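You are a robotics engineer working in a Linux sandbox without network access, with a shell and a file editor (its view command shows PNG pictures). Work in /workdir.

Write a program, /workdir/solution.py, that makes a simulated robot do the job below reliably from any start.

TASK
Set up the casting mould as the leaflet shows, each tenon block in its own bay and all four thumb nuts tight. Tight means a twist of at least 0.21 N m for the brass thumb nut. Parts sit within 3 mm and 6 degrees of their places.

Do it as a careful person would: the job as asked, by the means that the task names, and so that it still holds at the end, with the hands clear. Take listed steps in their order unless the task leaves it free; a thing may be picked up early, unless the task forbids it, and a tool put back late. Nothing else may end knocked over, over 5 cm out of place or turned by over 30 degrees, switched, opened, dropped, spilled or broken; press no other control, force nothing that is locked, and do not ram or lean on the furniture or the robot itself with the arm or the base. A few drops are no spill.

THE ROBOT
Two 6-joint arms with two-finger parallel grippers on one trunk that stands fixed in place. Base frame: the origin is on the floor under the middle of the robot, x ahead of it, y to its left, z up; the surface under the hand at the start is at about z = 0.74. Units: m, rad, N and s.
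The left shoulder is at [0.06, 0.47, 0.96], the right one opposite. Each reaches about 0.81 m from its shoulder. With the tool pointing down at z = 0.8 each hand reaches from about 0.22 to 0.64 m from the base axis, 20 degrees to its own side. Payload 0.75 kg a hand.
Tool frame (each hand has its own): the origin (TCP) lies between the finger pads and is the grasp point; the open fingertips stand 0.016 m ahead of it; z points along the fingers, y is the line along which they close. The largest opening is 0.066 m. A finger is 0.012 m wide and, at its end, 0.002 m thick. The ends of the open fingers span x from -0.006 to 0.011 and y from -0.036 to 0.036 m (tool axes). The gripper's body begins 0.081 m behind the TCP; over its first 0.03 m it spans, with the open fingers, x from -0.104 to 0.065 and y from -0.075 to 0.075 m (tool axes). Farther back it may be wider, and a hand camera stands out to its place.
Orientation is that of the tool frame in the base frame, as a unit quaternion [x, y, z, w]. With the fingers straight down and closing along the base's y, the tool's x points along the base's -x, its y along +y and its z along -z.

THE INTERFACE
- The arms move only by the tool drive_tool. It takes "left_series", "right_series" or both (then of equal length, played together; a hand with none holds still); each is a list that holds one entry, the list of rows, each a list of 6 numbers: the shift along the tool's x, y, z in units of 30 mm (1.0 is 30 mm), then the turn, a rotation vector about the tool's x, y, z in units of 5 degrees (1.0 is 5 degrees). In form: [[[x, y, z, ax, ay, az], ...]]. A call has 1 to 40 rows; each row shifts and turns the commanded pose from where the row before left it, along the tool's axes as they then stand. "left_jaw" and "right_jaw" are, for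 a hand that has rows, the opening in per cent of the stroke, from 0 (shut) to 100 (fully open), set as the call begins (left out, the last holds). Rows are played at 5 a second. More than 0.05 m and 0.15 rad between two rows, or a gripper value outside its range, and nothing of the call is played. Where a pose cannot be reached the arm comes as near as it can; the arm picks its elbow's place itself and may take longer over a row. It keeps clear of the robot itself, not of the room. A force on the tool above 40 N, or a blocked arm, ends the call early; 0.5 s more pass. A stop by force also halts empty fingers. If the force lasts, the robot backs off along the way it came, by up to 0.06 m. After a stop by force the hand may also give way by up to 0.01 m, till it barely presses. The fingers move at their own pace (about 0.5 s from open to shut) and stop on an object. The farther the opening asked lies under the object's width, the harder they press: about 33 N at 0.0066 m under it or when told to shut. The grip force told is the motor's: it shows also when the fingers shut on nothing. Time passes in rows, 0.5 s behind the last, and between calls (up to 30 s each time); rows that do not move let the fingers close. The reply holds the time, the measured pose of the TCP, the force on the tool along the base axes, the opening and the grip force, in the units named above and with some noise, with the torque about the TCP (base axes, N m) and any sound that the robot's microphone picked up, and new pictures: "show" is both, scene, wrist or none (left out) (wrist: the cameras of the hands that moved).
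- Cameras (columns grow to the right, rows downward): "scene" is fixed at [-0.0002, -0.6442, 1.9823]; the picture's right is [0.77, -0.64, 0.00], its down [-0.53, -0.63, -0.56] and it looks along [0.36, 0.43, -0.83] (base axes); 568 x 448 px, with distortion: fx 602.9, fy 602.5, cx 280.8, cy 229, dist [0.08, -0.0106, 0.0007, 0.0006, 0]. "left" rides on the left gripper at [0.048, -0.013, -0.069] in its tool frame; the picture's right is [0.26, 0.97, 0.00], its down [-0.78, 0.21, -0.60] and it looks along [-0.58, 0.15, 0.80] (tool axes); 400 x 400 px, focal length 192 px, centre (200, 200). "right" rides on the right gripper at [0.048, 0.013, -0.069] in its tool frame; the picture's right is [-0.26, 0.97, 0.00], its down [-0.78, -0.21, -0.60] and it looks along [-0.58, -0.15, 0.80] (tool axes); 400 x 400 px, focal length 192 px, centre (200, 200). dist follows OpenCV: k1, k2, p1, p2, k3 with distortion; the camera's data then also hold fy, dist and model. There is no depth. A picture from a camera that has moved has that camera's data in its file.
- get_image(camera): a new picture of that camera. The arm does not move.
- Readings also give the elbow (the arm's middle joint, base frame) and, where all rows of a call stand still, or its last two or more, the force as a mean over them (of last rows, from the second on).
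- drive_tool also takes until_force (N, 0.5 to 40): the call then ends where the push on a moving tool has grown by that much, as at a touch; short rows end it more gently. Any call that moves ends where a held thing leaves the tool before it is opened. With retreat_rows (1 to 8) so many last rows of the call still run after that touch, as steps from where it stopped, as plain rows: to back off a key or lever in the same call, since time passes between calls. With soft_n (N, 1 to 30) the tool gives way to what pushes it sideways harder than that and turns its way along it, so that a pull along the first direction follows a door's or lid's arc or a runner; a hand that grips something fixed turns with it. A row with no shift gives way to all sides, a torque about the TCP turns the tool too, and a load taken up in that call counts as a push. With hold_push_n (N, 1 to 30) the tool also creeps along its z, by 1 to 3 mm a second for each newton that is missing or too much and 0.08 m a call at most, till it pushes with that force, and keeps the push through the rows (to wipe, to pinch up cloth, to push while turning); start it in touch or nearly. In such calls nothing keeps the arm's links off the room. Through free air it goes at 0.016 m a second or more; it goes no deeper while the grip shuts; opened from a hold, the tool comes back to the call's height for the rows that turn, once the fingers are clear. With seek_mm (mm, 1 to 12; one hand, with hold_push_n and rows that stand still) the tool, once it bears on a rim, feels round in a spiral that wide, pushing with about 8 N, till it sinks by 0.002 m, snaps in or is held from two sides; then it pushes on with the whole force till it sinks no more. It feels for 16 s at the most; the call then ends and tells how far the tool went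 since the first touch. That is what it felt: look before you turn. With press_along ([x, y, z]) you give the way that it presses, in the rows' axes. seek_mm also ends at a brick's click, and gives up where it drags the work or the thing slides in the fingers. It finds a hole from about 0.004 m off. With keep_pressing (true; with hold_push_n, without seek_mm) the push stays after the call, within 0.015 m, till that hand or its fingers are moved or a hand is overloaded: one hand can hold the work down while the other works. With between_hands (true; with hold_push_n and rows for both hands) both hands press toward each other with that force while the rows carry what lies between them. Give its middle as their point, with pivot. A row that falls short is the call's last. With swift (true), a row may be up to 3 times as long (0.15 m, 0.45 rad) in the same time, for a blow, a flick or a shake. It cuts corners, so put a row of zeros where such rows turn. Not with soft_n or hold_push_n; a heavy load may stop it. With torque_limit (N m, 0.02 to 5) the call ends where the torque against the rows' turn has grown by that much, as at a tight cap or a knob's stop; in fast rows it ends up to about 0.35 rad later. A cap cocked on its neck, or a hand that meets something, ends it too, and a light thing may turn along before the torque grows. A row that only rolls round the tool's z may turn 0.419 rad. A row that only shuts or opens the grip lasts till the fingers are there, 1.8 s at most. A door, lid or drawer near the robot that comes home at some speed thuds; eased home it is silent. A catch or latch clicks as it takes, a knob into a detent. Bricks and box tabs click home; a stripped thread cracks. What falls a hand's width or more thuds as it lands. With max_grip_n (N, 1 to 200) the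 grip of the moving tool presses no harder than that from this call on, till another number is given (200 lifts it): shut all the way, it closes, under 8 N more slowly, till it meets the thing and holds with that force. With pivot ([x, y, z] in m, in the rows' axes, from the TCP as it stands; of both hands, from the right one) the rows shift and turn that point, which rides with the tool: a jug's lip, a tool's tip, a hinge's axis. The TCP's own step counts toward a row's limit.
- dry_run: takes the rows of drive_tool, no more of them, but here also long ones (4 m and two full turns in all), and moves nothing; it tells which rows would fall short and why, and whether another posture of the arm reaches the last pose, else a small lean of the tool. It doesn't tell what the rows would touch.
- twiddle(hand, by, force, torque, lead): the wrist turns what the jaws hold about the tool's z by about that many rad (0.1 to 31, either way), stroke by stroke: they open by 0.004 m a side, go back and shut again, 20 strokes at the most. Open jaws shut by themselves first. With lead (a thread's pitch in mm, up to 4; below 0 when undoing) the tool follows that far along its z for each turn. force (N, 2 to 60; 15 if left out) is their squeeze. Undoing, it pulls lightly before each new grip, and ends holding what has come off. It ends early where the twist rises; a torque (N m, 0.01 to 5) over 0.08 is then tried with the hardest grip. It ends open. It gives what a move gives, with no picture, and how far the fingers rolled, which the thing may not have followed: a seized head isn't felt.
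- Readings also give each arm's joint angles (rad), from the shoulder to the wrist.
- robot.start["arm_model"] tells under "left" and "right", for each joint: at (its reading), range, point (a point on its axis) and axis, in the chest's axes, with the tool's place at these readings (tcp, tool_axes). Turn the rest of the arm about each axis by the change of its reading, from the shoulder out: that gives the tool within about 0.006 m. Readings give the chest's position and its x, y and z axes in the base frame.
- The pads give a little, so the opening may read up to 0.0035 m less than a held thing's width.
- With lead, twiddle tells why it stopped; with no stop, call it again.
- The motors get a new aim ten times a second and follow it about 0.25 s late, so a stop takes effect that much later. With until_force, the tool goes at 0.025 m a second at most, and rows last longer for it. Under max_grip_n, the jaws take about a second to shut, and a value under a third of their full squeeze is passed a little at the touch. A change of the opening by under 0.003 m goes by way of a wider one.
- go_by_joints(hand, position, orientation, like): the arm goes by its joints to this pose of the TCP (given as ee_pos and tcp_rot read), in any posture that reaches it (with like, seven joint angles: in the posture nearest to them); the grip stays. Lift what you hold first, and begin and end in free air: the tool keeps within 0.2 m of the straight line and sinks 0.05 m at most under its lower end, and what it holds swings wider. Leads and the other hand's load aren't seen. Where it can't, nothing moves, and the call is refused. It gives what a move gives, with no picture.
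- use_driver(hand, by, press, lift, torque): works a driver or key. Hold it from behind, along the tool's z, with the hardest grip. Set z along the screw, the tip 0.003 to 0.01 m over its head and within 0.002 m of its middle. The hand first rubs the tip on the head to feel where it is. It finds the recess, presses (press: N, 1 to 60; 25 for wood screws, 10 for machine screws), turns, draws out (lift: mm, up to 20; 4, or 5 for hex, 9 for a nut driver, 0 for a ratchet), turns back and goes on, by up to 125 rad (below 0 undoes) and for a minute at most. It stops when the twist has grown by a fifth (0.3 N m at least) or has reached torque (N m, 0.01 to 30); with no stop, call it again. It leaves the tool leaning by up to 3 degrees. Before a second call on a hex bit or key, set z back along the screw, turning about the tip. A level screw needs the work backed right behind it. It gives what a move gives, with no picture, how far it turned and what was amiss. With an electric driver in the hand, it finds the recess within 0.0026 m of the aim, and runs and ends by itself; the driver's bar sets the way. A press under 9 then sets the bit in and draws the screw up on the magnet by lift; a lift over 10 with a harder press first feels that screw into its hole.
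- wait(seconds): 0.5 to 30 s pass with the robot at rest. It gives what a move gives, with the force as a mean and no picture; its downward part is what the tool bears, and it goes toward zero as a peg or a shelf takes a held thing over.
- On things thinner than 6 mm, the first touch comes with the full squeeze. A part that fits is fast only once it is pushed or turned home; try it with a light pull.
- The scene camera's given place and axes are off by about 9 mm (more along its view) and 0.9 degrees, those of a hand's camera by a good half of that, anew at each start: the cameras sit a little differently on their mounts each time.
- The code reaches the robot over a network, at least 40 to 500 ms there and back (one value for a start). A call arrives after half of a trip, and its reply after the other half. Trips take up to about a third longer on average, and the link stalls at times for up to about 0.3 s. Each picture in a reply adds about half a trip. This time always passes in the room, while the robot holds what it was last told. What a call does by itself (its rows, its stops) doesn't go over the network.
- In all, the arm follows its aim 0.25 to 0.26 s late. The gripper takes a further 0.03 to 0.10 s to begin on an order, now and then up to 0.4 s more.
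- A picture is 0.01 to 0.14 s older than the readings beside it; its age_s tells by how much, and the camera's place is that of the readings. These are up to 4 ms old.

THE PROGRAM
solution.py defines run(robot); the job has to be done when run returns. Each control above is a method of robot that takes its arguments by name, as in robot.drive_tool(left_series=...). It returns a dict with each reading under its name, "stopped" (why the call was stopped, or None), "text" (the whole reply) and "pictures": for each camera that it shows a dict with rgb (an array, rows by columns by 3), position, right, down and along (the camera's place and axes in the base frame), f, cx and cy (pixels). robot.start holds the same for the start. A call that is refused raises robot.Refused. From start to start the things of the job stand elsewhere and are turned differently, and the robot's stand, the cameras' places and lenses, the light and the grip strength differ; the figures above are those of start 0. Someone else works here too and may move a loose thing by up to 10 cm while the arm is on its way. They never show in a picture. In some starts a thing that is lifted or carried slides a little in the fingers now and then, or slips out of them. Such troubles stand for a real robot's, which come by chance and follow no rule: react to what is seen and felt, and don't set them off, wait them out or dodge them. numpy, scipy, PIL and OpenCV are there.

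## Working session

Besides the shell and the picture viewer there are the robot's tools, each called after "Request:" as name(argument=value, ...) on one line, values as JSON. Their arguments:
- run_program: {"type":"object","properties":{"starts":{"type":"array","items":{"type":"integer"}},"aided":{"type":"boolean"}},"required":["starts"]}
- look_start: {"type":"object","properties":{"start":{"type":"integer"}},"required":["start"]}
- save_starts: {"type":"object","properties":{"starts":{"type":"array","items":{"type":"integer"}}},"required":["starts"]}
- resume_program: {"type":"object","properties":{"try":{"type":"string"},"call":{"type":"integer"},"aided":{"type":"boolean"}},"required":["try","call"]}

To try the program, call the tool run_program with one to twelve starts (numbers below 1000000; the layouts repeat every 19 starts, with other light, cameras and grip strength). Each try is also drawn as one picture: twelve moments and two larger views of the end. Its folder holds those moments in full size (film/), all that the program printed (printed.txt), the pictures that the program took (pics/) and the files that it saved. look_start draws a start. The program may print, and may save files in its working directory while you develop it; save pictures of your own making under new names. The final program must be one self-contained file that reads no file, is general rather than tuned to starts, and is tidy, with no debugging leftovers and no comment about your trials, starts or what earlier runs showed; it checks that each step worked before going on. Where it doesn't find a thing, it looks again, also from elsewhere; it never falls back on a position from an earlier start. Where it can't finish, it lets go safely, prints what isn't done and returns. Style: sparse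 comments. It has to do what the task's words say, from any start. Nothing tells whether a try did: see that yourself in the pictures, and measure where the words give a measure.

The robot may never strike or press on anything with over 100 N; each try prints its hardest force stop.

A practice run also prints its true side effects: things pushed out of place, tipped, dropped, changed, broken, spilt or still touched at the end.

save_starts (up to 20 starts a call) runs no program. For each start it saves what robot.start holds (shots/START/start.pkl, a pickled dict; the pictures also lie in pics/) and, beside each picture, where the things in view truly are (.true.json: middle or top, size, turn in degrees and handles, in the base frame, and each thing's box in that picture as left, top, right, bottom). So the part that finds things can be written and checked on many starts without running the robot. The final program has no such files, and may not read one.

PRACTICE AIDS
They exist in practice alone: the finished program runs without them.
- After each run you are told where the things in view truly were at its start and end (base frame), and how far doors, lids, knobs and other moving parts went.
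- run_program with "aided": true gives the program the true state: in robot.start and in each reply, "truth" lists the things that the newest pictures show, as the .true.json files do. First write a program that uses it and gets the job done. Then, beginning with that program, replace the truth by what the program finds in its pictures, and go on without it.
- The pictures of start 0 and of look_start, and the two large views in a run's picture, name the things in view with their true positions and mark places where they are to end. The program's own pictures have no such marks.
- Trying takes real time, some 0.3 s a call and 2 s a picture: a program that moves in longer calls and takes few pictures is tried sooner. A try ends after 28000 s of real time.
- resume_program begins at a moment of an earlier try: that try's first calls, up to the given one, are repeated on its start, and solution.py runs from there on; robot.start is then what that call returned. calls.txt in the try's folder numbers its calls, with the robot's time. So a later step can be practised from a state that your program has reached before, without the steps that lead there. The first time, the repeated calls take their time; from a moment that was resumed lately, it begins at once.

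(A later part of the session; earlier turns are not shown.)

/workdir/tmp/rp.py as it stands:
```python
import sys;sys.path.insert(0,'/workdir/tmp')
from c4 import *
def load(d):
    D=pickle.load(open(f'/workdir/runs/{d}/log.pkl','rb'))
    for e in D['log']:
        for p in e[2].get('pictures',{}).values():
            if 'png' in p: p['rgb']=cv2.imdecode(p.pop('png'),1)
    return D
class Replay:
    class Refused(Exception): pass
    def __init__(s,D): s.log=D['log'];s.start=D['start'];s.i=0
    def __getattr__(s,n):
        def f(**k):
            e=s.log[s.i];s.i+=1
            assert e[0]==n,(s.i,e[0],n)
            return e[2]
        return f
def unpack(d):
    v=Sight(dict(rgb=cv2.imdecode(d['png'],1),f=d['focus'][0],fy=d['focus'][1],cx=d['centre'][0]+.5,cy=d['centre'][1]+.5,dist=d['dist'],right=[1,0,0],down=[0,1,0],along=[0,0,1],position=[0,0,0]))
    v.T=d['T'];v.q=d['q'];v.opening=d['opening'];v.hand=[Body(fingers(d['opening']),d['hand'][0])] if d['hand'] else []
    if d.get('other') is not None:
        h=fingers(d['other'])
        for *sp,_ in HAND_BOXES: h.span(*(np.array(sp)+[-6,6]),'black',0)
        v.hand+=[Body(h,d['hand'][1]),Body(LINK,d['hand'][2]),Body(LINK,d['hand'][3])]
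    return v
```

```bash
cd /workdir && for s in 3 1 2 10 4 8; do echo "== $s"; grep -v '^ *File\|^    ' runs/016_start$s/trace.txt | cut -c1-220; done
```

```text
== 3
29 t41 survey [6, 6] [1, 1, 1, 2, 4, 2, 4, 4]
29 t41 SNAP blue tenon block at (46, 47) mm on the plate
29 t41 plan blue tenon block [-147.0, -360.0, 11.0] tilt15 right c2.4 lean6 [-0.0, -0.0, -0.0] stop
31 t54  look#0 cam [0.56] drift [0.1]
31 t54  confirm True fit0.60 [1.0, -0.6, -2.8][-1.3, -0.1, -0.9]
34 t60  land [2.2, 1.7, 0.2]
38 t66  look#1 cam [0.48] drift [0.0] held0.60 [0.6, -0.1, -2.0][-0.1, -1.0, -0.3] at [-143.0, -361.6, 53.9] w30.9
38 t66  taken [0.5, -0.1, -2.0][-0.1, -1.1, -0.3]
38 t66 put down
40 t71  look#2 cam [0.51] drift [0.2] held0.59 [0.0, -0.1, 0.1][-0.5, -0.0, 0.1] at [-224.2, -117.8, 29.3] w30.9
42 t75  land [3.4, 0.8]
46 t80 plan blue tenon block [-225.0, -120.0, 4.0] tilt0 left c0.2 lean20 [0.0, -0.0, -0.0] direct
49 t89  look#3 cam [0.53] drift [0.6]
49 t89  confirm True fit0.61 [-0.1, -0.3, -0.2][-0.1, -0.1, 1.0]
52 t95  land [3.3, 1.6, 0.5]
56 t100  look#4 cam [0.46] drift [0.3] held0.45 [-1.6, 0.2, -0.4][0.6, 1.5, -0.2] at [-223.4, -121.2, 50.1] w43.7
56 t100  taken [-4.3, 0.2, -3.4][0.6, 1.0, -0.2]
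56 t100 insert blue tenon block at (46, 47) mm on the plate
58 t109  watch 2 [64.0, -192.0, 260.0]
60 t109  look#5 cam [0.77, 0.54] drift [0.3, 0.5] held0.43 [-0.0, 0.1, -4.0][-0.0, 18.4, 0.0] at [47.4, 51.0, 61.6] w43.7
60 t109   sunk [-19.2, -29.4, -19.5, -29.7]
60 t109 TROUBLE the blue tenon block cannot be put in as it is held
60 t109 Traceback (most recent call last):
<run_path>.Trouble: the blue tenon block cannot be put in as it is held

== 1
29 t43 survey [6, 6] [1, 1, 1, 2, 4, 2, 4, 4]
29 t43 SNAP blue tenon block at (46, 47) mm on the plate
29 t43 plan blue tenon block [26.0, -291.0, 16.0] tilt0 right c2.2 lean0 [0.0, 0.0, -0.0] stop
31 t56  look#0 cam [0.58] drift [0.3]
31 t56  confirm True fit0.40 [-0.4, -0.0, -0.2][-0.0, -0.1, 0.2]
33 t61  land [2.8, 0.4]
37 t66  look#1 cam [0.58] drift [0.3] held0.41 [-0.1, -0.0, 0.2][-0.7, -4.6, 0.6] at [24.7, -291.8, 58.3] w30.8
37 t66  taken [-0.2, -0.0, 0.3][-0.7, -4.5, 0.6]
37 t66 put down
39 t71  look#2 cam [0.51] drift [0.4] held0.41 [0.3, -0.0, 0.3][-0.2, 0.1, -0.0] at [-227.4, -118.0, 28.5] w30.8
40 t73  land [1.5]
44 t80 plan blue tenon block [-223.0, -120.0, 4.0] tilt0 left c0.2 lean20 [0.0, -0.0, 0.0] direct
47 t89  look#3 cam [0.49] drift [0.2]
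47 t89  confirm True fit0.51 [1.9, 1.3, -0.3][-0.1, 0.0, -0.3]
51 t98  land [2.8, 1.4, 1.3, 1.8]
55 t103  look#4 cam [0.49] drift [0.2] held0.43 [-0.7, 0.0, -0.3][0.1, -18.1, -0.1] at [-220.0, -117.6, 46.5] w43.6
55 t103  taken [-0.4, 0.0, 0.3][0.1, -18.1, -0.1]
55 t103 insert blue tenon block at (46, 47) mm on the plate
55 t103 TROUBLE the blue tenon block cannot be put in as it is held
55 t103 Traceback (most recent call last):
<run_path>.Trouble: the blue tenon block cannot be put in as it is held

== 2
29 t40 survey [6, 6] [1, 1, 1, 2, 4, 2, 4, 4]
29 t40 SNAP blue tenon block at (46, 47) mm on the plate
29 t40 plan blue tenon block [206.0, -295.0, 4.0] tilt0 right c17.0 lean47 [0.0, 4.0, 12.0] stop
31 t76  look#0 cam [0.49] drift [0.7]
31 t76  confirm True fit0.37 [-0.3, 0.1, -0.1][-0.0, -0.1, 0.4]
33 t80  land [1.5, 0.8]
38 t85  look#1 cam [0.41] drift [0.3] held0.41 [0.9, 0.1, 8.4][0.6, -2.3, -1.2] at [207.9, -296.6, 35.2] w43.8
38 t85  taken [-1.0, -1.5, 8.2][11.1, -2.3, -4.9]
38 t85 put down
40 t93  look#2 cam [0.29] drift [0.0] held0.12 [-0.2, -0.0, -0.1][0.1, 0.0, -0.2] at [-228.2, 42.6, 45.6] w43.8
42 t95  land [14.7, 14.9]
46 t100 plan blue tenon block [-229.0, 50.0, 4.0] tilt90 left c1.5 lean40 [-0.0, -0.0, 0.0] direct
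49 t111  look#3 cam [0.56] drift [0.1]
49 t111  confirm True fit0.34 [-2.5, -6.1, -0.4][0.0, -0.0, 2.8]
53 t118  land [29.0, 15.4, 15.4, 15.8]
55 t120 TROUBLE the fingers did not get down round the blue tenon block
55 t120 Traceback (most recent call last):
<run_path>.Trouble: the fingers did not get down round the blue tenon block

== 10
29 t44 survey [6, 6] [1, 1, 1, 2, 4, 2, 4, 4]
29 t44 SNAP blue tenon block at (46, 47) mm on the plate
29 t44 plan blue tenon block [-176.0, -192.0, 4.0] tilt0 left c0.5 lean30 [0.0, 0.0, 0.0] direct
31 t57  look#0 cam [0.53] drift [0.2]
31 t57  confirm False fit0.53 [0.1, -0.2, -0.3][-0.2, 0.1, -0.9]
31 t57 plan blue tenon block [-176.0, -193.0, 4.0] tilt0 left c0.5 lean30 [0.0, -0.0, 0.0] direct
33 t58  look#1 cam [0.55] drift [0.3]
33 t58  confirm False fit0.54 [0.2, 0.3, 0.0][-0.0, -0.0, 0.1]
33 t58 plan blue tenon block [-176.0, -193.0, 4.0] tilt0 left c0.5 lean30 [-0.0, 0.0, 0.0] direct
35 t60  look#2 cam [0.54] drift [0.2]
35 t60  confirm False fit0.53 [-0.0, 0.1, 0.2][0.1, -0.0, 0.1]
35 t60 plan blue tenon block [-176.0, -192.0, 4.0] tilt0 left c0.5 lean30 [0.0, -0.0, 0.0] direct
37 t62  look#3 cam [0.53] drift [0.2]
37 t62  confirm False fit0.53 [0.1, 0.3, -0.0][0.0, 0.0, -0.1]
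37 t62 plan blue tenon block [-176.0, -192.0, 4.0] tilt0 left c0.5 lean30 [0.0, 0.0, 0.0] direct
39 t64  look#4 cam [0.56] drift [0.2]
39 t64  confirm False fit0.51 [0.0, -0.5, -0.2][-0.1, 0.0, -0.2]
39 t64 TROUBLE the blue tenon block is not where it seemed to be
39 t64 Traceback (most recent call last):
<run_path>.Trouble: the blue tenon block is not where it seemed to be

== 4
29 t41 survey [6, 6] [1, 1, 1, 2, 4, 2, 4, 4]
29 t41 SNAP blue tenon block at (46, 47) mm on the plate
29 t41 plan blue tenon block [16.0, -274.0, 16.0] tilt0 right c2.5 lean0 [-0.0, -0.0, -0.0] stop
31 t55  look#0 cam [0.59] drift [0.2]
31 t55  confirm True fit0.50 [-0.1, -0.4, -0.2][0.0, -0.0, 0.5]
33 t59  land [1.9, 0.8]
37 t64  look#1 cam [0.56] drift [0.2] held0.40 [0.1, 0.2, 0.3][0.8, 0.1, 0.4] at [17.2, -274.2, 59.3] w31.1
37 t64  taken [0.8, 0.2, 0.1][0.8, -0.2, 0.4]
37 t64 put down
39 t68  look#2 cam [0.52] drift [0.1] held0.38 [0.9, -0.0, 3.3][-0.3, -5.5, -0.2] at [-187.5, -118.5, 22.2] w31.1
41 t72  land [3.0, 2.6]
45 t78 plan blue tenon block [-185.0, -118.0, 4.0] tilt0 left c0.5 lean30 [-0.0, 0.0, 0.0] direct
48 t88  look#3 cam [0.5] drift [0.8]
48 t88  confirm True fit0.39 [0.5, 1.5, -0.1][0.0, 0.1, 0.9]
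52 t96  land [2.2, 3.3, 2.1, 1.7]
56 t101  look#4 cam [0.44] drift [0.5] held0.35 [-0.7, -0.0, -2.6][0.2, 5.9, -0.0] at [-187.0, -112.7, 44.3] w44.0
56 t101  taken [-0.6, -0.0, -2.4][0.2, 5.8, -0.0]
56 t101 insert blue tenon block at (46, 47) mm on the plate
58 t112  watch 2 [-197.0, -166.0, 108.0]
60 t112  look#5 cam [0.67, 0.49] drift [0.4, 0.1] held0.46 [-1.5, 0.7, -3.1][0.2, 14.2, 0.3] at [47.4, 51.0, 59.0] w44.0
60 t112   sunk [-25.7, -17.6, -25.5, -17.5]
61 t115  land [2.7]
62 t117  land [2.9]
63 t119   peck [0.8, -0.9, 3.0][0.1, -0.8, -0.2]
64 t121   peck [0.1, -1.5, 2.7][-0.0, -0.7, -0.4]
65 t123   peck [-0.3, -1.2, 2.6][-0.0, -1.0, -0.2]
66 t126   peck [-0.1, -0.9, 2.4][0.1, -0.7, 0.0]
68 t126  look#7 cam [0.55, 0.48] drift [0.4, 0.2] held0.48 [-0.8, 0.1, 0.9][0.0, -0.1, 0.0] at [48.0, 46.7, 39.4] w44.0
68 t126   sunk [-1.2, -1.8, -1.1, -1.7]
69 t128   peck [-1.9, -0.2, 1.9][0.1, -0.5, -0.1]
70 t130   peck [2.0, -3.4, 6.2][-1.1, -1.3, 0.1]
71 t133   peck [5.7, 4.4, 6.1][0.8, -1.1, -0.4]
72 t135   peck [-1.8, 0.4, 1.3][-0.3, -0.6, 0.2]
74 t135  look#9 cam [0.57, 0.47] drift [0.3, 0.2] held0.47 [-1.3, 0.2, 1.4][-0.0, -0.5, 0.1] at [46.2, 47.4, 38.9] w44.0
74 t135   sunk [-0.5, -1.1, -0.6, -1.2]
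75 t138   peck [-1.2, -0.5, 1.5][-0.1, -0.5, 0.1]
76 t140   peck [4.0, 2.1, 5.3][1.1, -1.4, -0.7]
77 t142   peck [-0.7, -3.4, 5.3][-0.8, -1.0, 0.4]
78 t144   peck [-0.7, 0.8, 0.4][-0.2, -1.0, 0.2]
80 t144  look#11 cam [0.57, 0.47] drift [0.4, 0.2] held0.42 [-0.4, 0.1, 0.7][0.1, -0.3, -0.0] at [46.0, 47.7, 37.3] w44.0
80 t144   sunk [1.1, 0.4, 1.0, 0.3]
81 t147   peck [-0.1, 1.2, 0.2][0.1, -0.7, 0.1]
82 t150   peck [-0.1, 1.1, 0.2][0.1, -0.8, 0.1]
83 t152   peck [-0.9, -3.5, 4.8][-0.5, -0.7, 0.1]
84 t154   peck [3.4, 2.4, 3.4][1.1, -1.3, -0.9]
86 t154  look#13 cam [0.56, 0.47] drift [0.4, 0.3] held0.47 [-3.2, -0.1, 2.7][-0.2, -1.6, 0.2] at [53.6, 49.1, 41.5] w44.0
86 t154   sunk [-3.3, -4.9, -2.2, -3.8]
86 t154 TROUBLE the blue tenon block cannot be put in as it is held
86 t154 Traceback (most recent call last):
<run_path>.Trouble: the blue tenon block cannot be put in as it is held

== 8
29 t44 survey [6, 6] [1, 1, 1, 2, 4, 2, 4, 4]
29 t44 SNAP blue tenon block at (46, 47) mm on the plate
29 t44 plan blue tenon block [-159.0, -185.0, 4.0] tilt90 left c3.1 lean50 [-0.0, 7.0, -7.0] direct
31 t60  look#0 cam [0.51] drift [0.3]
31 t60  confirm False fit0.27 [2.0, 7.9, 6.2][85.8, -27.1, 0.3]
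31 t60 TROUBLE no blue tenon block is found within reach
31 t60 Traceback (most recent call last):
<run_path>.Trouble: no blue tenon block is found within reach
```

```bash
cd /workdir && cat src/e_world.py
```

```text
# ---------------------------------------------------------------- finding things

class Sight(View):
    """A view that also knows how strongly each pixel speaks for or against each hue."""

    def sort_colours(self, scene):
        grid = np.mgrid[4:self.size[0]:8, 4:self.size[1]:8].reshape(2, -1).T
        _, stuff, normal, _ = cast(scene + self.hand, self.T[:3, 3], self.rays(grid))
        log = np.log(self.smooth + 12)
        cast_of = log[grid[:, 1], grid[:, 0]] - LOG_COLOUR[stuff]
        wooden = np.isin(stuff, [MATERIAL['table'], MATERIAL['tray']])
        wood = wooden & (normal[:, 2] > 0.9) & (np.ptp(cast_of, axis=1) < 0.3)
        log -= np.median(cast_of[wood], 0) if wood.sum() > 20 else 0
        u, v, light = log[..., 0] - log[..., 1], log[..., 2] - log[..., 1], log.max(2) - np.log(112)
        glare = np.where((self.smooth.max(2) > 225) & (light > 0.65), (-10 * v).clip(0, 0.4), -1)
        scores = {'red': (u - 0.50) / 0.12, 'green': np.minimum(-u - 0.03, -v - 0.1) / 0.07,
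                  'blue': (cv2.GaussianBlur(v, (0, 0), 0.8) - 0.18) / 0.1, 'gold': np.maximum((-v - 0.62) / 0.12, glare),
                  'pale': np.minimum.reduce([(0.15 - np.abs(u)) / 0.05, (0.21 - np.abs(v)) / 0.06, (light - 0.05) / 0.1])}
        weight = ((light + 0.9) / 0.3).clip(0, 1)
        dark_grey = (np.hypot(u, v) < 0.17) & (light < -0.35)
        self.hues = {hue: (score.clip(-1, 1) * weight * np.where(dark_grey, 0.3, 1)).astype(np.float32)
                     for hue, score in scores.items()}
        # The plies on the blue block's sides blur to grey, which stands out from wood only.
        wooden = cv2.resize(wooden.reshape(-1, len(range(4, self.size[1], 8))).T.astype(np.uint8), self.size) > 0
        beside_blue = cv2.dilate(cv2.erode(self.hues['blue'], np.ones((2, 2))), np.ones((31, 31))) > 0.5
        plies = beside_blue & (cv2.blur(v - u, (3, 3)) > -0.22) & (cv2.blur(light, (3, 3)) < 0.15)
        self.hues['blue'] = np.where(plies, np.maximum(self.hues['blue'], 0.6 * wooden), self.hues['blue'])

    def render(self, scene):
        """Depth and owner of every pixel, at half resolution."""
        shape = (self.size[1] // 2, self.size[0] // 2)
        grid = np.indices(shape)[::-1].reshape(2, -1).T * 2 + 0.5
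        depth, _, _, owner = cast(scene + self.hand, self.T[:3, 3], self.rays(grid))
        return depth.reshape(shape), owner.reshape(shape)

    def overlap(self, kind, poses, evidence, depth):
        """For each pose of a part: the evidence summed over its outline, and its visible area in pixels."""
        R, p = poses[:, :3, :3].transpose(0, 2, 1), poses[:, None, :3, 3] - self.T[:3, 3]
        points = kind.skin @ R + p
        facing = -np.einsum('nki,nki->nk', kind.normals @ R, points)
        z = np.maximum(points @ self.T[:3, 2], 1e-3)
        pixel = np.rint(self.project(points + self.T[:3, 3])).astype(int)
        x, y = pixel[..., 0].clip(0, self.size[0] - 1), pixel[..., 1].clip(0, self.size[1] - 1)
        seen = (x == pixel[..., 0]) & (y == pixel[..., 1]) & (depth[y // 2, x // 2] > z - 5 * MM)
        area = kind.areas * facing.clip(0) * self.focus[0] ** 2 / z ** 3 * seen
        return (area * evidence[y, x]).sum(1), area.sum(1)


def climb(merit, mean, sigma, count=250, rounds=6):
    """Maximise by sampling ever more closely about the best samples. Gives the best one and its merit."""
    best = np.array([mean], float)
    for k in range(rounds):
        parents = best[RANDOM.integers(len(best), size=count)]
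        swarm = np.vstack([best, parents + RANDOM.standard_normal(parents.shape) * sigma * 0.55 ** k])
        merits = merit(swarm)
        best = swarm[np.argsort(-merits)[:12]]
    return best[0], merits.max()


def poses_of(positions, R):
    T = np.tile(np.eye(4), (len(positions), 1, 1))
    T[:, :3, 3], T[:, :3, :3] = positions, R
    return T


def turns_by(vectors):
    return Rotation.from_rotvec(vectors).as_matrix()


class Ground:
    """Heights of whatever a thing could rest on, round a point."""

    def __init__(self, scene, centre):
        self.corner = centre[:2] - 0.15
        xy = self.corner + np.indices((101, 101)).reshape(2, -1).T * 3 * MM
        eye = np.array([*centre[:2], 20.0])
        rays = np.column_stack([xy, np.zeros(len(xy))]) - eye
        depth = cast([body for body in scene if body not in STUD_BODIES + [CLIPS]], eye, rays)[0]
        self.heights = np.where(np.isfinite(depth), eye[2] * (1 - depth), TABLE_Z).reshape(101, 101)

    def __call__(self, points):
        cell = np.rint((points[..., :2] - self.corner) / (3 * MM)).astype(int).clip(0, 100)
        return self.heights[cell[..., 0], cell[..., 1]]


def overlaps(kind, poses, seen):
    return sum(np.array(view.overlap(kind, poses, evidence, depth)) for view, evidence, depth in seen)


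def best_resting(kind, R, near, ground, seen):
    """Where a part that lies in the attitude R covers the most evidence."""
    def poses(x):
        return poses_of(np.column_stack([x[:, :2], ground(x) + kind.depth(R)]), turns_by(x[:, 2:] * UP) @ R)

    sigma = np.array([*[0.004 + 0.2 * kind.half.max()] * 2, 1.8 if kind.is_round or kind is END_WALL else 1.0])
    x, _ = climb(lambda x: overlaps(kind, poses(x), seen)[0], (*near[:2], 0), sigma, *((70, 5) if kind.is_round else (150, 7)))
    return poses(x[None])[0]


def best_leaning(kind, start, slant, ground, seen):
    """The pose near a first guess, at any tilt, in which a part touches the ground and covers the most evidence."""
    def poses(x):
        return poses_of(start[:3, 3] + x[:, :3], turns_by(x[:, 3:]) @ start[:3, :3])

    def merit(x):
        T = poses(x)
        rim = kind.rim @ T[:, :3, :3].transpose(0, 2, 1) + T[:, None, :3, 3]
        afloat = np.abs((rim[..., 2] - ground(rim)).min(1))
        score, area = overlaps(kind, T, seen)
        return score / (area.mean() + 1) - 0.015 * (afloat / MM - 1.5).clip(0)

    return poses(climb(merit, np.zeros(6), np.r_[[3 * MM] * 3, [1.5 * slant] * 3], 120, 6)[0][None])[0]


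def lying_flat(kind, T, ground):
    """The nearest pose in which a part rests on level ground."""
    up = T[2, :3]
    if kind.is_round:
        ups = [np.r_[unit(up[:2] + 1e-9) * norm(R[2, :2]), (R @ turn[:3, :3])[2, 2]] for R in kind.rests for turn in kind.turns]
    else:
        ups = np.vstack([np.eye(3), -np.eye(3)])
    axis = T[:3, :3] @ max(ups, key=lambda candidate: candidate @ up)
    R = rot(unit(np.cross(axis, UP)) * np.arccos(min(axis[2], 1))) @ T[:3, :3]
    level = np.percentile(ground(apply(pose(T[:3, 3], R), kind.rim * 0.9)), 95)
    return pose((*T[:2, 3], level + kind.depth(R)), R)


def find_tray(picture):
    """The working frame in the base frame, from a picture that shows the tray and the plate."""
    view, cell = Sight(picture), 6 * MM
    x, y = np.meshgrid(np.arange(0.0, 1.1, cell), np.arange(-0.8, 0.8, cell), indexing='ij')
    pixels = view.project(np.dstack([x, y, np.full_like(x, TRAY_HEIGHT + 8 * MM)]))
    log = np.log(view.colours(pixels) + 12)
    yellowish = (log[..., 1] - log[..., 2]).clip(-0.1, 0.5)
    light = log[..., 1] - np.median(log[..., 1])
    wood = (yellowish * (light + 0.3).clip(0, 0.8) * view.inside(pixels)).astype(np.float32)
    gx, gy = np.meshgrid(np.arange(-40, 41) * cell, np.arange(-80, 81) * cell, indexing='ij')
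    best = (-1, None)
    for yaw in np.arange(-24, 25, 3) * DEG:
        local = np.dstack([gx, gy, 0 * gx]) @ rot_z(yaw)
        on_tray, on_plate = (((local > body.shape.low) & (local < body.shape.high))[..., :2].all(2) for body in (TRAY, PLATE))
        match = cv2.matchTemplate(wood, (on_tray & ~on_plate).astype(np.float32), cv2.TM_CCOEFF_NORMED)
        i, j = np.unravel_index(match.argmax(), match.shape)
        if match[i, j] > best[0]:
            best = (match[i, j], pose((x[i + 40, j + 80], y[i + 40, j + 80], TRAY_HEIGHT), rot_z(yaw)))
    told, view.T = view.T, inv(best[1]) @ view.T
    _, fit = locate_camera(view, LANDMARKS, FURNITURE, spread(10, 0.9))
    ahead = view.project([[0, 0, 0], [0, 0.1, 0], [0, -0.1, 0]])
    view.T = told
    middle, left, right = view.on_level(ahead, TRAY_HEIGHT)
    return pose(middle, rot_z(np.arctan2(right[0] - left[0], left[1] - right[1]))), fit


class World:
    """What is known of the things on the table."""

    def __init__(self):
        self.parts = []

    def scene(self, *without):
        return [body for body in FURNITURE + self.parts if body not in without]

    def loose(self, kind):
        return [part for part in self.parts if part.kind is kind and part.seat is None]

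    def find_leaflet(self, views):
        strip = np.array([(0, y, h) for y in range(-205, 206, 10) for h in (-12, 8, 20, 40)]) * MM @ LEAFLET_LEAN.T
        sign = np.tile([-1, 1, 1, 1], len(strip) // 4)
        seen = [(view, view.render(self.scene(LEAFLET, TABLE))[0]) for view in views]

        def merit(x):
            points = strip @ turns_by(x[:, 2:] * UP).transpose(0, 2, 1) + (x * [1, 1, 0] - 7 * MM * UP)[:, None]
            total = 0
            for view, depth in seen:
                pixel = view.project(points)
                u, v = np.rint(pixel).astype(int).clip(0, view.size - 1).transpose(2, 0, 1)
                total += (view.hues['pale'][v, u] * sign * view.inside(pixel) * np.isinf(depth[v // 2, u // 2])).sum(1)
            return total

        x, _ = climb(merit, (0.2, 0.0, 0.0), np.array([0.015, 0.1, 3 * DEG]), 600, 7)
        LEAFLET.T = pose((*x[:2], -7 * MM), rot_z(x[2]))
        locate_body(LEAFLET, views, self.scene(), spread((5, 8, 1), (0.1, 0.5, 1.2)))

    def coverage(self, part, view):
        """The share of a part's visible outline that has its hue, and that outline's area."""
        hue = view.hues[part.kind.hue]
        points = apply(part.T, part.kind.skin)
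        facing = ((part.kind.normals @ part.T[:3, :3].T) * (view.T[:3, 3] - points)).sum(1)
        z = (points - view.T[:3, 3]) @ view.T[:3, 2]
        pixel = view.project(points)
        seen = (facing > 0) & view.inside(pixel, 1) & (z > 0.02)
        if seen.any():
            seen[seen] = cast(self.scene(part) + view.hand, view.T[:3, 3], points[seen] - view.T[:3, 3])[0] > 0.99
        if not seen.any():
            return 0.0, 0.0
        area = (part.kind.areas * facing * view.focus[0] ** 2 / z ** 3)[seen]
        x, y = np.rint(pixel[seen]).astype(int).T
        return np.average(hue[y, x] > 0, weights=area), area.sum()

    def coverage_in(self, part, views):
        share, area = np.array([self.coverage(part, view) for view in views]).T
        return share @ area / max(area.sum(), 1)

    def missing(self):
        return [kind for kind in KINDS if sum(part.kind is kind for part in self.parts) < kind.count]

    def check_racks(self, views):
        for kind, T in RACKED:
            self.parts.append(Part(kind, T.copy()))
        for part in self.parts[::-1]:
            part.fit, part.racked = locate_body(part, views, self.scene(), spread((1, 2, 0.2), (0.3, 0.3, 0.7)))[1], True
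            if part.fit < 0.22 or self.coverage_in(part, views) < 0.4:
                self.parts.remove(part)

    def absorb(self, view, *spared):
        """Forget the parts that a view shows to be gone, and add those that it shows anew."""
        for part in [part for part in self.parts if part.seat is None and part not in spared]:
            share, area = self.coverage(part, view)
            distance = norm(part.T[:3, 3] - view.T[:3, 3])
            if area > max(2 * part.kind.quarter * (view.focus[0] / distance) ** 2, 60) and distance < 0.45:
                if share < 0.2:
                    self.parts.remove(part)
                elif len(part.views) == 1:
                    self.refit(part, part.views + [view])
        self.discover(view, [kind for kind in KINDS if sum(part.kind is kind and (part.racked or bool(part.seat)) for part in self.parts) < kind.count])

    def discover(self, view, kinds):
        scene = self.scene()
        depth, owner = view.render(scene)
        hit = view.T[:3, 3] + view.rays(np.indices(depth.shape)[::-1].reshape(2, -1).T * 2 + 0.5) * depth.reshape(-1, 1).clip(0, 9)
        near = ((hit > [-0.3, -0.66, -0.02]) & (hit < [0.36, 0.5, 0.2])).all(1).reshape(depth.shape)
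        barred = ~near | (owner >= len(scene)) | (owner == scene.index(LEAFLET))
        for hue in ('blue', 'green', 'red', 'pale', 'gold'):
            if hue not in [kind.hue for kind in kinds]:
                continue
            alike = [k for k, body in enumerate(scene) if body in STUD_BODIES
                     or isinstance(body, Part) and (body.kind.hue == hue or hue in ('pale', 'gold'))]
            known = cv2.dilate((barred | np.isin(owner, alike)).astype(np.uint8), np.ones((3, 3))).repeat(2, 0).repeat(2, 1) > 0
            evidence = np.where(known, view.hues[hue].clip(max=0), view.hues[hue])
            count, labels, stats, centres = cv2.connectedComponentsWithStats(
                cv2.morphologyEx((evidence > 0.1).astype(np.uint8), cv2.MORPH_OPEN, np.ones((2, 2))))
            for k in sorted(range(1, count), key=lambda k: -stats[k, 4])[:10]:
                blob = np.argwhere((labels == k) & (evidence > 0))[:, ::-1]
                for _ in range(3):
                    part = self.explain(view, [kind for kind in kinds if kind.hue == hue], blob, evidence, depth) if len(blob) > 14 else None
                    if part is None:
                        break
                    hull = cv2.convexHull(np.rint(view.project(apply(part.T, part.kind.rim))).clip(-9999, 9999).astype(np.int32))
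                    taken = cv2.dilate(cv2.fillConvexPoly(np.zeros(evidence.shape, np.uint8), hull, 1), np.ones((5, 5))) > 0
                    evidence[taken] = evidence[taken].clip(max=0)
                    blob = blob[evidence[blob[:, 1], blob[:, 0]] > 0]

    def explain(self, view, kinds, blob, evidence, depth):
        """Add the resting part that best covers a blob of unexplained pixels, if any does."""
        middle = blob[norm(blob - blob.mean(0), axis=1).argmin()]
        ray, distance = view.rays(middle)[0], depth[middle[1] // 2, middle[0] // 2]
        foot, scale = view.T[:3, 3] + ray * distance, (view.focus[0] / distance) ** 2
        kinds = [kind for kind in kinds if len(blob) > 0.8 * kind.quarter * scale]
        if not kinds:
            return None
        ground, seen, found = Ground(self.scene(), foot), [(view, cv2.GaussianBlur(evidence, (0, 0), 0.8), depth)], []
        for kind in kinds:
            for R in kind.rests:
                T = best_resting(kind, R, foot + ray * kind.depth(R) / ray[2], ground, seen)
                score, area = overlaps(kind, T[None], seen)[:, 0]
                if score > max(0.3 * area, 10) and area > 1.2 * kind.quarter * scale:
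                    found.append((score * (1 if R is kind.rests[0] else 0.85), kind, T))
        if not found:
            return None
        _, kind, T = max(found, key=lambda entry: entry[0])
        part, before = Part(kind, T), self.parts
        rivals = self.crossing(part)
        if any(rival.seat or rival.kind.quarter > kind.quarter for rival in rivals):
            return None
        self.parts = [other for other in before if other not in rivals] + [part]
        if self.refit(part, [view]) < max([0.15] + [0.8 * rival.fit for rival in rivals if rival.kind is kind]):
            self.parts = before
            return None
        return part

    def crossing(self, part):
        """The other parts that would share a part's space."""
        return [other for other in self.parts if other is not part and any(
            clearance(apply(a.T, a.kind.skin * 0.6), [b]) < 0 for a, b in ((part, other), (other, part)))]

    def review(self, views):
        """Fit each loose part to the views that show it best, and drop the doubtful and the surplus ones."""
        for part in [part for part in self.parts if part.seat is None and not part.racked]:
            share, area = np.array([self.coverage(part, view) for view in views]).T
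            best = [views[k] for k in np.argsort(-area)[:4] if area[k] > 0.08 * area.max()]
            if not best or self.refit(part, best, thorough=True) < 0.15 or self.coverage_in(part, views) < 0.4:
                self.parts.remove(part)
        self.prune()

    def prune(self):
        for part in sorted(self.parts, key=lambda part: part.fit):
            surplus = sum(other.kind is part.kind for other in self.parts) > part.kind.count
            if part.seat is None and not part.racked and (surplus or self.crossing(part)):
                self.parts.remove(part)

    def refit(self, part, views, thorough=False):
        """Sharpen a loose part's pose in some views. Gives the support that its edges find."""
        kind, scene, start = part.kind, self.scene(), part.T
        part.views, part.racked = views, False
        ground, slant, results = Ground(self.scene(part), start[:3, 3]), np.clip(0.2 / kind.half.max(), 2, 15), []

        def is_level(T):
            return np.ptp(ground(T[:3, 3] + (kind.rim @ T[:3, :3].T) * np.linspace(0.3, 1, 4)[:, None, None])) < 2 * MM

        def settle(T):
            part.T = lying_flat(kind, T, ground)
            fit = locate_body(part, views, scene, spread((3, 3, 0.3), (0.2, 0.2, slant)))[1]
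            results.append((fit, 0.06 * is_level(part.T) + 0.03 * (part.T[2, 2] > 0.9), part.T))
            return fit * is_level(part.T)

        def polish(T):
            part.T = T
            fit = locate_body(part, views, scene, spread(2, slant * 0.4))[1]
            results.append((fit, -0.25 * is_level(part.T), part.T))

        if settle(start) < 0.45 or thorough:
            seen = [(view, *self.evidence_for(part, view)) for view in views]
            rested = [best_resting(kind, R, start[:3, 3], ground, seen) for R in kind.rests]
            order = np.argsort(-overlaps(kind, np.array(rested), seen)[0])
            for T in rested + [rested[0] @ pose(R=rot_z(np.pi / (1 + (kind in BLOCKS))))] * (kind in BLOCKS + [END_WALL]):
                settle(T)
            if not all(map(is_level, [start, rested[0]])) or max(result[0] for result in results) < 0.3:
                polish(start)
                for T in (start, rested[0], rested[order[0] or order[1]]):
                    polish(best_leaning(kind, T, slant * DEG, ground, seen))
            scores = overlaps(kind, np.array([T for *_, T in results]), seen)[0]
            results = [(fit, bonus + score / max(scores.max(), 1), T) for (fit, bonus, T), score in zip(results, scores)]
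        part.fit, _, T = max(results, key=lambda result: result[0] + result[1])
        part.T = kind.upright(T)
        if kind in BLOCKS and abs(T[2, 0]) < 0.7:
            top = max((kind.upright(T @ pose(R=rot_x(a))) for a in (0, np.pi / 2)), key=lambda face: face[2, 2])
            part.T = top @ pose(R=rot_x(np.pi / 2 * (self.stripes(top, part.views) > 0.03)))
        return part.fit

    def confirm(self, part, view):
        """Refit a loose part with a close view. Gives whether it is still about there."""
        share, area = self.coverage(part, view)
        if area < 150:
            return True
        if share > 0.65:
            if part.racked:
                locate_body(part, [view], self.scene(), spread((1, 1, 0.2), (0.3, 0.3, 0.7)))
            else:
                self.refit(part, [view] + part.views[:2])
            if self.support(part, view) > 0.3 and self.coverage(part, view)[0] > 0.7:
                return True
        if share > 0.2 and self.refit(part, [view], thorough=True) > 0.2 and self.coverage(part, view)[0] > 0.6:
            return True
        self.parts.remove(part)
        return False

    def support(self, body, view):
        """How well a body's edges lie on those of a picture, from 0 to 1."""
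        edges = Edges(view, [body], self.scene(body) + [body] + view.hand, 3.0).search(3)
        fit = (edges.score * np.exp(-0.5 * (edges.offset / 0.8) ** 2)).max(1, initial=0)
        return float(np.average(fit, weights=edges.weight)) if len(fit) else 0.0

    def evidence_for(self, part, view):
        """A view's evidence for a part, less what other parts account for, and the depth of what may hide it."""
        scene = self.scene(part, TABLE)
        depth, owner = view.render(scene)
        hue = view.hues[part.kind.hue]
        alike = [k for k, body in enumerate(scene) if body is LEAFLET or body in self.parts and body.kind.hue == part.kind.hue]
        known = np.isin(owner, alike).repeat(2, 0).repeat(2, 1)
        return cv2.GaussianBlur(np.where(known, hue.clip(max=0), hue), (0, 0), 0.8), depth

    @staticmethod
    def stripes(T, views):
        """Contrast of the plies across a block's upper face. They show on its sides, not on its top."""
        grid = np.dstack([*np.meshgrid(np.linspace(-15, 15, 9), np.linspace(-11, 11, 33), indexing='ij'), np.full((9, 33), 16)])
        points, found = apply(T, grid * MM), [0.0]
        for view in views:
            to_face, pixels = points.reshape(-1, 3) - view.T[:3, 3], view.project(points)
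            if view.inside(pixels).all() and norm(pixels[4, 0] - pixels[4, -1]) > 12:
                if (cast(view.hand, view.T[:3, 3], to_face)[0] > 1).all():
                    profile = np.median(np.log(view.colours(pixels) + 12).mean(2), 0)
                    ticks = np.arange(len(profile))
                    found.append((profile - np.polyval(np.polyfit(ticks, profile, 1), ticks)).std())
        return np.median(found[1:] or found)
```

```bash
cd /workdir && cat src/c_vision.py; cat tmp/lk.py
```

```text
# ---------------------------------------------------------------- fitting models to pictures

EDGE_WORTH = 0.25


class View:
    """A picture and the camera's pose T (x right, y down, z along)."""

    def __init__(self, picture):
        self.rgb = picture['rgb'].astype(np.float32)
        self.smooth = cv2.GaussianBlur(self.rgb, (0, 0), 0.6)
        self.focus = np.array([picture['f'], picture.get('fy', picture['f'])])
        self.centre = np.array([picture['cx'], picture['cy']]) - 0.5
        self.dist = np.array(picture.get('dist', np.zeros(5)), float)
        axes = np.column_stack([picture['right'], picture['down'], picture['along']])
        self.T = pose(picture['position'], Rotation.from_matrix(axes).as_matrix())
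        self.size = np.array(self.rgb.shape[1::-1])
        self.hand, self.hues = [], {}

    def project(self, points):
        local = (np.asarray(points) - self.T[:3, 3]) @ self.T[:3, :3]
        xy = local[..., :2] / np.maximum(local[..., 2:], 1e-4)
        if self.dist.any():
            k1, k2, p1, p2, k3 = self.dist
            xy = xy.clip(-1.2, 1.2)
            x, y = xy[..., 0], xy[..., 1]
            r = x * x + y * y
            scale = 1 + r * (k1 + r * (k2 + r * k3))
            xy = np.stack([x * scale + 2 * p1 * x * y + p2 * (r + 2 * x * x),
                           y * scale + p1 * (r + 2 * y * y) + 2 * p2 * x * y], -1)
        return xy * self.focus + self.centre

    def rays(self, pixels):
        xy = (np.reshape(pixels, (-1, 2)) - self.centre) / self.focus
        if self.dist.any():
            xy = cv2.undistortPoints(xy[:, None], np.eye(3), self.dist)[:, 0]
        return np.column_stack([xy, np.ones(len(xy))]) @ self.T[:3, :3].T

    def on_level(self, pixels, z):
        rays = self.rays(pixels)
        return self.T[:3, 3] + rays * (z - self.T[2, 3]) / rays[:, 2:]

    def inside(self, pixels, border=3):
        return ((pixels > border) & (pixels < self.size - 1 - border)).all(-1)

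    def colours(self, pixels):
        flat = pixels.reshape(len(pixels), -1, 2).astype(np.float32)
        found = cv2.remap(self.smooth, flat[..., 0], flat[..., 1], cv2.INTER_LINEAR, borderMode=cv2.BORDER_REPLICATE)
        return found.reshape(*pixels.shape[:-1], 3)


def outline(body, view, pitch):
    """Points on a body's lines, about `pitch` pixels apart: rows of point, tangent, weight, is-a-recess."""
    shape = body.shape
    eye = apply(inv(body.T), view.T[:3, 3])
    lines, rows = list(shape.lines), [np.zeros((0, 8))]
    for centre, radius, half, _, weight in shape.cylinders:
        to_eye = (eye - centre)[:2]
        if weight and norm(to_eye) > radius:
            for side in (-1, 1):
                a = np.arctan2(to_eye[1], to_eye[0]) + side * np.arccos(radius / norm(to_eye))
                point = centre + radius * np.array([np.cos(a), np.sin(a), 0])
                lines.append((point - half * UP, point + half * UP, weight, 0))
    if lines:
        a, b, weight, dark = (np.array(column) for column in zip(*lines))
        way = unit(b - a)
        first, last = ((a - eye) * way).sum(1), ((b - eye) * way).sum(1)
        foot = a - first[:, None] * way
        distance = np.maximum(norm(foot - eye, axis=1), 1e-6)
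        first, last = np.arctan2(first, distance) + 1.5 / view.focus[0], np.arctan2(last, distance) - 1.5 / view.focus[0]
        count = np.ceil((last - first) * view.focus[0] / pitch - 0.3).clip(0).astype(int)
        k = np.repeat(np.arange(len(a)), count)
        share = (np.arange(len(k)) - (np.cumsum(count) - count)[k] + 0.5) / count[k]
        points = foot[k] + way[k] * (distance[k] * np.tan(first[k] + share * (last - first)[k]))[:, None]
        rows.append(np.column_stack([points, way[k], weight[k], dark[k]]))
    for centre, radius, weight, dark in shape.rings:
        count = int(np.clip(2 * np.pi * radius * view.focus[0] / norm(centre - eye) / pitch * 1.3, 8, 80))
        a = np.arange(count) * 2 * np.pi / count
        c, s, one = np.cos(a), np.sin(a), np.ones(count)
        rows.append(np.column_stack([centre + radius * np.column_stack([c, s, 0 * c]), -s, c, 0 * c,
                                     weight * one, dark * one]))
    rows = np.vstack(rows)
    rows[:, :3], rows[:, 3:6] = apply(body.T, rows[:, :3]), rows[:, 3:6] @ body.T[:3, :3].T
    return rows


def contrast_space(log_step):
    """A step of log colour with hue weighted above brightness."""
    mean = log_step.mean(-1, keepdims=True)
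    return 0.6 * mean + 2.0 * (log_step - mean)


class Edges:
    """Visible model edge points of some bodies, and the picture's edges found across each of them."""

    def __init__(self, view, bodies, scene, pitch=5.0):
        parts = [outline(body, view, pitch) for body in bodies]
        rows = np.vstack(parts)
        index = np.repeat(np.arange(len(parts)), [len(p) for p in parts])
        eye = view.T[:3, 3]
        pixel = view.project(rows[:, :3])
        along = view.project(rows[:, :3] + 1e-4 * rows[:, 3:6]) - pixel
        depth = (rows[:, :3] - eye) @ view.T[:3, 2]
        seen = view.inside(pixel) & (depth > 0.015) & (norm(along, axis=1) > 1.5e-5 * view.focus[0] / np.abs(depth))
        rows, index, pixel, along, depth = rows[seen], index[seen], pixel[seen], unit(along[seen]), depth[seen]
        across = along @ [[0, 1], [-1, 0]]
        count = len(rows)
        offsets = np.array([-0.05, 0.05, -1.7, 1.7])[:, None, None]
        probes = view.rays(pixel + offsets * across) if count else np.zeros((0, 3))
        hit, stuff, normal, _ = cast(scene, eye, probes)
        hit, stuff, normal = hit.reshape(4, count), stuff.reshape(4, count), normal.reshape(4, count, 3)
        with np.errstate(invalid='ignore'):
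            step = np.abs(hit[0] - hit[1]) > 2 * MM
        real = (stuff[0] != stuff[1]) | ((normal[0] * normal[1]).sum(1) < 0.8) | step | (rows[:, 7] > 0)
        seen = real & (hit[:2].min(0) > depth * 0.992 - 0.3 * MM)
        black = MATERIAL['black']
        own = (stuff[:2] == black).any(0) & (np.abs(hit[:2].min(0) - depth) < 2 * MM)
        seen &= own | ~(stuff[2:] == black).any(0)
        shade = LOG_COLOUR[stuff[2:]] + np.log(0.62 + 0.38 * normal[2:, :, 2:].clip(-0.5, 1))
        expect = contrast_space(shade[1] - shade[0])
        recess = rows[:, 7] > 0
        inward = view.project(rows[:, :3] + 1e-4 * np.cross(UP, rows[:, 3:6])) - pixel
        expect[recess] = -0.12 * np.sign((inward * across).sum(1))[recess, None]
        expect[(stuff[2:] == 0).any(0)] = 0
        crowded = (stuff[:2] != stuff[2:]).any(0) | ((normal[:2] * normal[2:]).sum(2) < 0.5).any(0) & (stuff[:2] > 0).all(0)
        self.view = view
        self.point, self.index, self.pixel = rows[seen, :3], index[seen], pixel[seen]
        self.along, self.across, self.expect = along[seen], across[seen], expect[seen]
        self.weight = (rows[:, 6] * np.where(crowded, 0.35, 1.0))[seen]
        steps = np.eye(3)[:, None] * 1e-5
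        self.slope = ((view.project(self.point + steps) - self.pixel) * self.across).sum(2).T / 1e-5

    def jacobian(self, centre):
        """Pixels that each point moves across its edge for a nudge about `centre`."""
        return np.hstack([self.slope, np.cross(self.point - centre, self.slope)])

    def search(self, reach, keep=6):
        s = np.arange(-reach - 2.5, reach + 2.6, 0.5)
        if not len(self.pixel):
            self.offset = self.score = np.zeros((0, keep))
            return self
        line = self.pixel[:, None] + s[:, None] * self.across[:, None]
        profile = sum(self.view.colours(line + t * self.along[:, None]) for t in (-1.2, 0, 1.2)) / 3
        change = norm(profile[:, 2:] - profile[:, :-2], axis=2)
        before, here, after = change[:, 2:-4], change[:, 3:-3], change[:, 4:-2]
        step = contrast_space(np.log(profile[:, 8:] + 12) - np.log(profile[:, :-8] + 12))
        size, wanted = norm(step, axis=2), norm(self.expect, axis=1)[:, None]
        cosine = (unit(step) * unit(self.expect)[:, None]).sum(2)
        trust = (wanted / 0.35).clip(0, 1)
        match = trust * ((cosine + 0.3) / 1.3).clip(0, 1) ** 2 + (1 - trust) * (0.5 + 0.4 * cosine * (wanted > 0.05))
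        strong = size ** 2 / (size ** 2 + (0.06 + 0.3 * wanted) ** 2)
        peak = (here >= before) & (here > after) & (here > 2.0) & self.view.inside(line[:, 4:-4], 1)
        score = peak * match * strong
        offset = s[4:-4] + 0.25 * (before - after) / np.minimum(before - 2 * here + after, -1e-6)
        best = np.argsort(-score, axis=1)[:, :keep]
        self.score = np.take_along_axis(score, best, 1)
        self.offset = np.where(self.score > 0, np.take_along_axis(offset, best, 1), 0)
        return self


def solve_edges(J, offset, score, weight, mean, cov, widely, starts=3):
    """The step that lays the model's edges on the picture's: step, information, mean support."""
    root = np.linalg.cholesky(cov)
    K = J @ root
    centre = np.linalg.solve(root, mean)
    size = np.sqrt(np.average((K ** 2).sum(1), weights=weight))

    def support(x, sigma):
        return score * np.exp(-0.5 * ((offset - (K @ x)[:, None]) / sigma) ** 2)

    guesses, blur = [np.zeros(len(mean))], min(size, 1.6)
    if size > 2.0 and widely:
        blur = max(1.5, size / 7)
        cells = np.arange(-48, 48.1, 0.75)
        table = (score[..., None] * np.exp(-0.5 * ((offset[..., None] - cells) / blur) ** 2)).max(1) * weight[:, None]
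        some = np.arange(len(K))[::max(1, len(K) // 400)]
        swarm = centre + 1.2 * RANDOM.standard_normal((2500, len(mean)))
        for jitter in (0.35, 0.15, 0):
            cell = ((swarm @ K[some].T + 48) / 0.75 + 0.5).astype(int).clip(0, len(cells) - 1)
            merit = table[some, cell].sum(1) / weight[some].sum() - 0.003 * ((swarm - centre) ** 2).sum(1)
            best = swarm[np.argsort(-merit)[:40]]
            swarm = np.vstack([best, np.repeat(best, 25, 0) + jitter * RANDOM.standard_normal((1000, len(mean)))])
        for x in best:
            if len(guesses) <= starts and all(np.std(K @ (x - g)) > 1.5 for g in guesses):
                guesses.append(x)
    results = []
    for x in guesses:
        for sigma in np.r_[np.geomspace(max(blur, 0.7), 0.55, 7), 0.55, 0.55]:
            share = support(x, sigma)
            share /= share.sum(1, keepdims=True) + 0.12
            w = weight * EDGE_WORTH / sigma ** 2
            info = (K.T * (w * share.sum(1))) @ K
            x = np.linalg.solve(info + np.eye(len(x)), K.T @ (w * (share * offset).sum(1)) + centre)
        fit = support(x, 0.8).max(1)
        results.append((np.average(fit, weights=weight) - 0.003 * ((x - centre) ** 2).sum(), x, info, fit))
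    _, x, info, fit = max(results, key=lambda r: r[0])
    back = np.linalg.inv(root)
    return root @ x, back.T @ info @ back, fit


def search_reach(J, cov):
    return float(np.clip(np.ceil(2.5 * np.sqrt(np.percentile(((J @ cov) * J).sum(1), 80))), 3, 45))


def locate_camera(view, landmarks, scene, cov):
    """Refine view.T against the landmarks. Gives the information and the support that the picture lends."""
    start = view.T.copy()
    held = [inv(start) @ body.T for body in view.hand]
    info, fit, now = np.zeros((6, 6)), 0.0, cov
    for attempt in range(5):
        edges = Edges(view, landmarks, scene + view.hand)
        if len(edges.point) < 25:
            return np.zeros((6, 6)), 0.0
        J = -edges.jacobian(view.T[:3, 3])
        edges.search(search_reach(J, now))
        if attempt == 0:
            step, info, fit = solve_edges(J, edges.offset, edges.score, edges.weight, np.zeros(6), cov, True)
        else:
            step, info, fit = solve_edges(J, edges.offset, edges.score, edges.weight, gap(view.T, start), cov, False)
        view.T = nudged(view.T, step)
        for body, grip in zip(view.hand, held):
            body.T = view.T @ grip
        moved = np.std(J @ step)
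        now = cov * min(1.0, (1.2 + 0.2 * moved) ** 2 / np.mean(((J @ cov) * J).sum(1)))
        if moved < 0.35:
            break
    return info, float(np.average(fit, weights=edges.weight))


def locate_body(body, views, scene, cov):
    """Refine body.T against its edges in the views. Gives its covariance and the support."""
    start, now = body.T.copy(), cov
    for attempt in range(5):
        found = [Edges(view, [body], scene + view.hand, 3.0) for view in views]
        J = np.vstack([edges.jacobian(body.T[:3, 3]) for edges in found])
        if len(J) < 8:
            body.T = start
            return cov, 0.0
        reach = min(search_reach(J, now), 24)
        found = [edges.search(reach) for edges in found]
        offset, score, weight = (np.concatenate([getattr(edges, name) for edges in found])
                                 for name in ('offset', 'score', 'weight'))
        step, info, fit = solve_edges(J, offset, score, weight, gap(body.T, start), cov, attempt == 0)
        body.T = nudged(body.T, step)
        moved = np.std(J @ step)
        now = cov * min(1.0, (1.2 + 0.2 * moved) ** 2 / np.mean(((J @ cov) * J).sum(1)))
        if moved < 0.3:
            break
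    return np.linalg.inv(np.linalg.inv(cov) + info), float(np.average(fit, weights=weight))


import sys;sys.path.insert(0,'/workdir/tmp')
from rp import *
def looks(d): return pickle.load(open(f'/workdir/runs/{d}/log.pkl','rb'))['looks']
def restore(L):
    v=unpack(L['view']);LEAFLET.T=L['leaflet'];parts=[Part(KINDS[k],T) for k,T,s in L['parts']]
    held=Part(KINDS[L['held'][0]],L['held'][1]) if L['held'] else None
    return v,parts,held
def pic(L,scale=1.6,over=True,crop=None):
    v,parts,held=restore(L);B=parts+([held] if held else [])
    return draw(v,(B+LANDMARKS) if over else [Body(Shape().box((0,0,-900),(1,1,1),'none'))],FURNITURE+B+v.hand,scale,crop=crop)
if __name__=='__main__':
    Ls=looks(sys.argv[1]);ims=[]
    for a in sys.argv[2:]:
        im=pic(Ls[int(a.rstrip('r'))],over=not a.endswith('r'));cv2.putText(im,a,(5,20),0,.7,(0,255,255),2);ims.append(im)
    while len(ims)%3 and len(ims)>3: ims.append(0*ims[0])
    cv2.imwrite('/workdir/tmp/o.png',np.vstack([np.hstack(ims[i:i+3]) for i in range(0,len(ims),3)]))
```

```bash
cd /workdir && export OPENBLAS_NUM_THREADS=1 && python3 tmp/lk.py 016_start3 4 5 6 4r 5r 6r && cp tmp/o.png tmp/o1.png && python3 tmp/lk.py 016_start4 4 5 6 13 14 14r && cp tmp/o.png tmp/o2.png
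```

```text
(no output)
```

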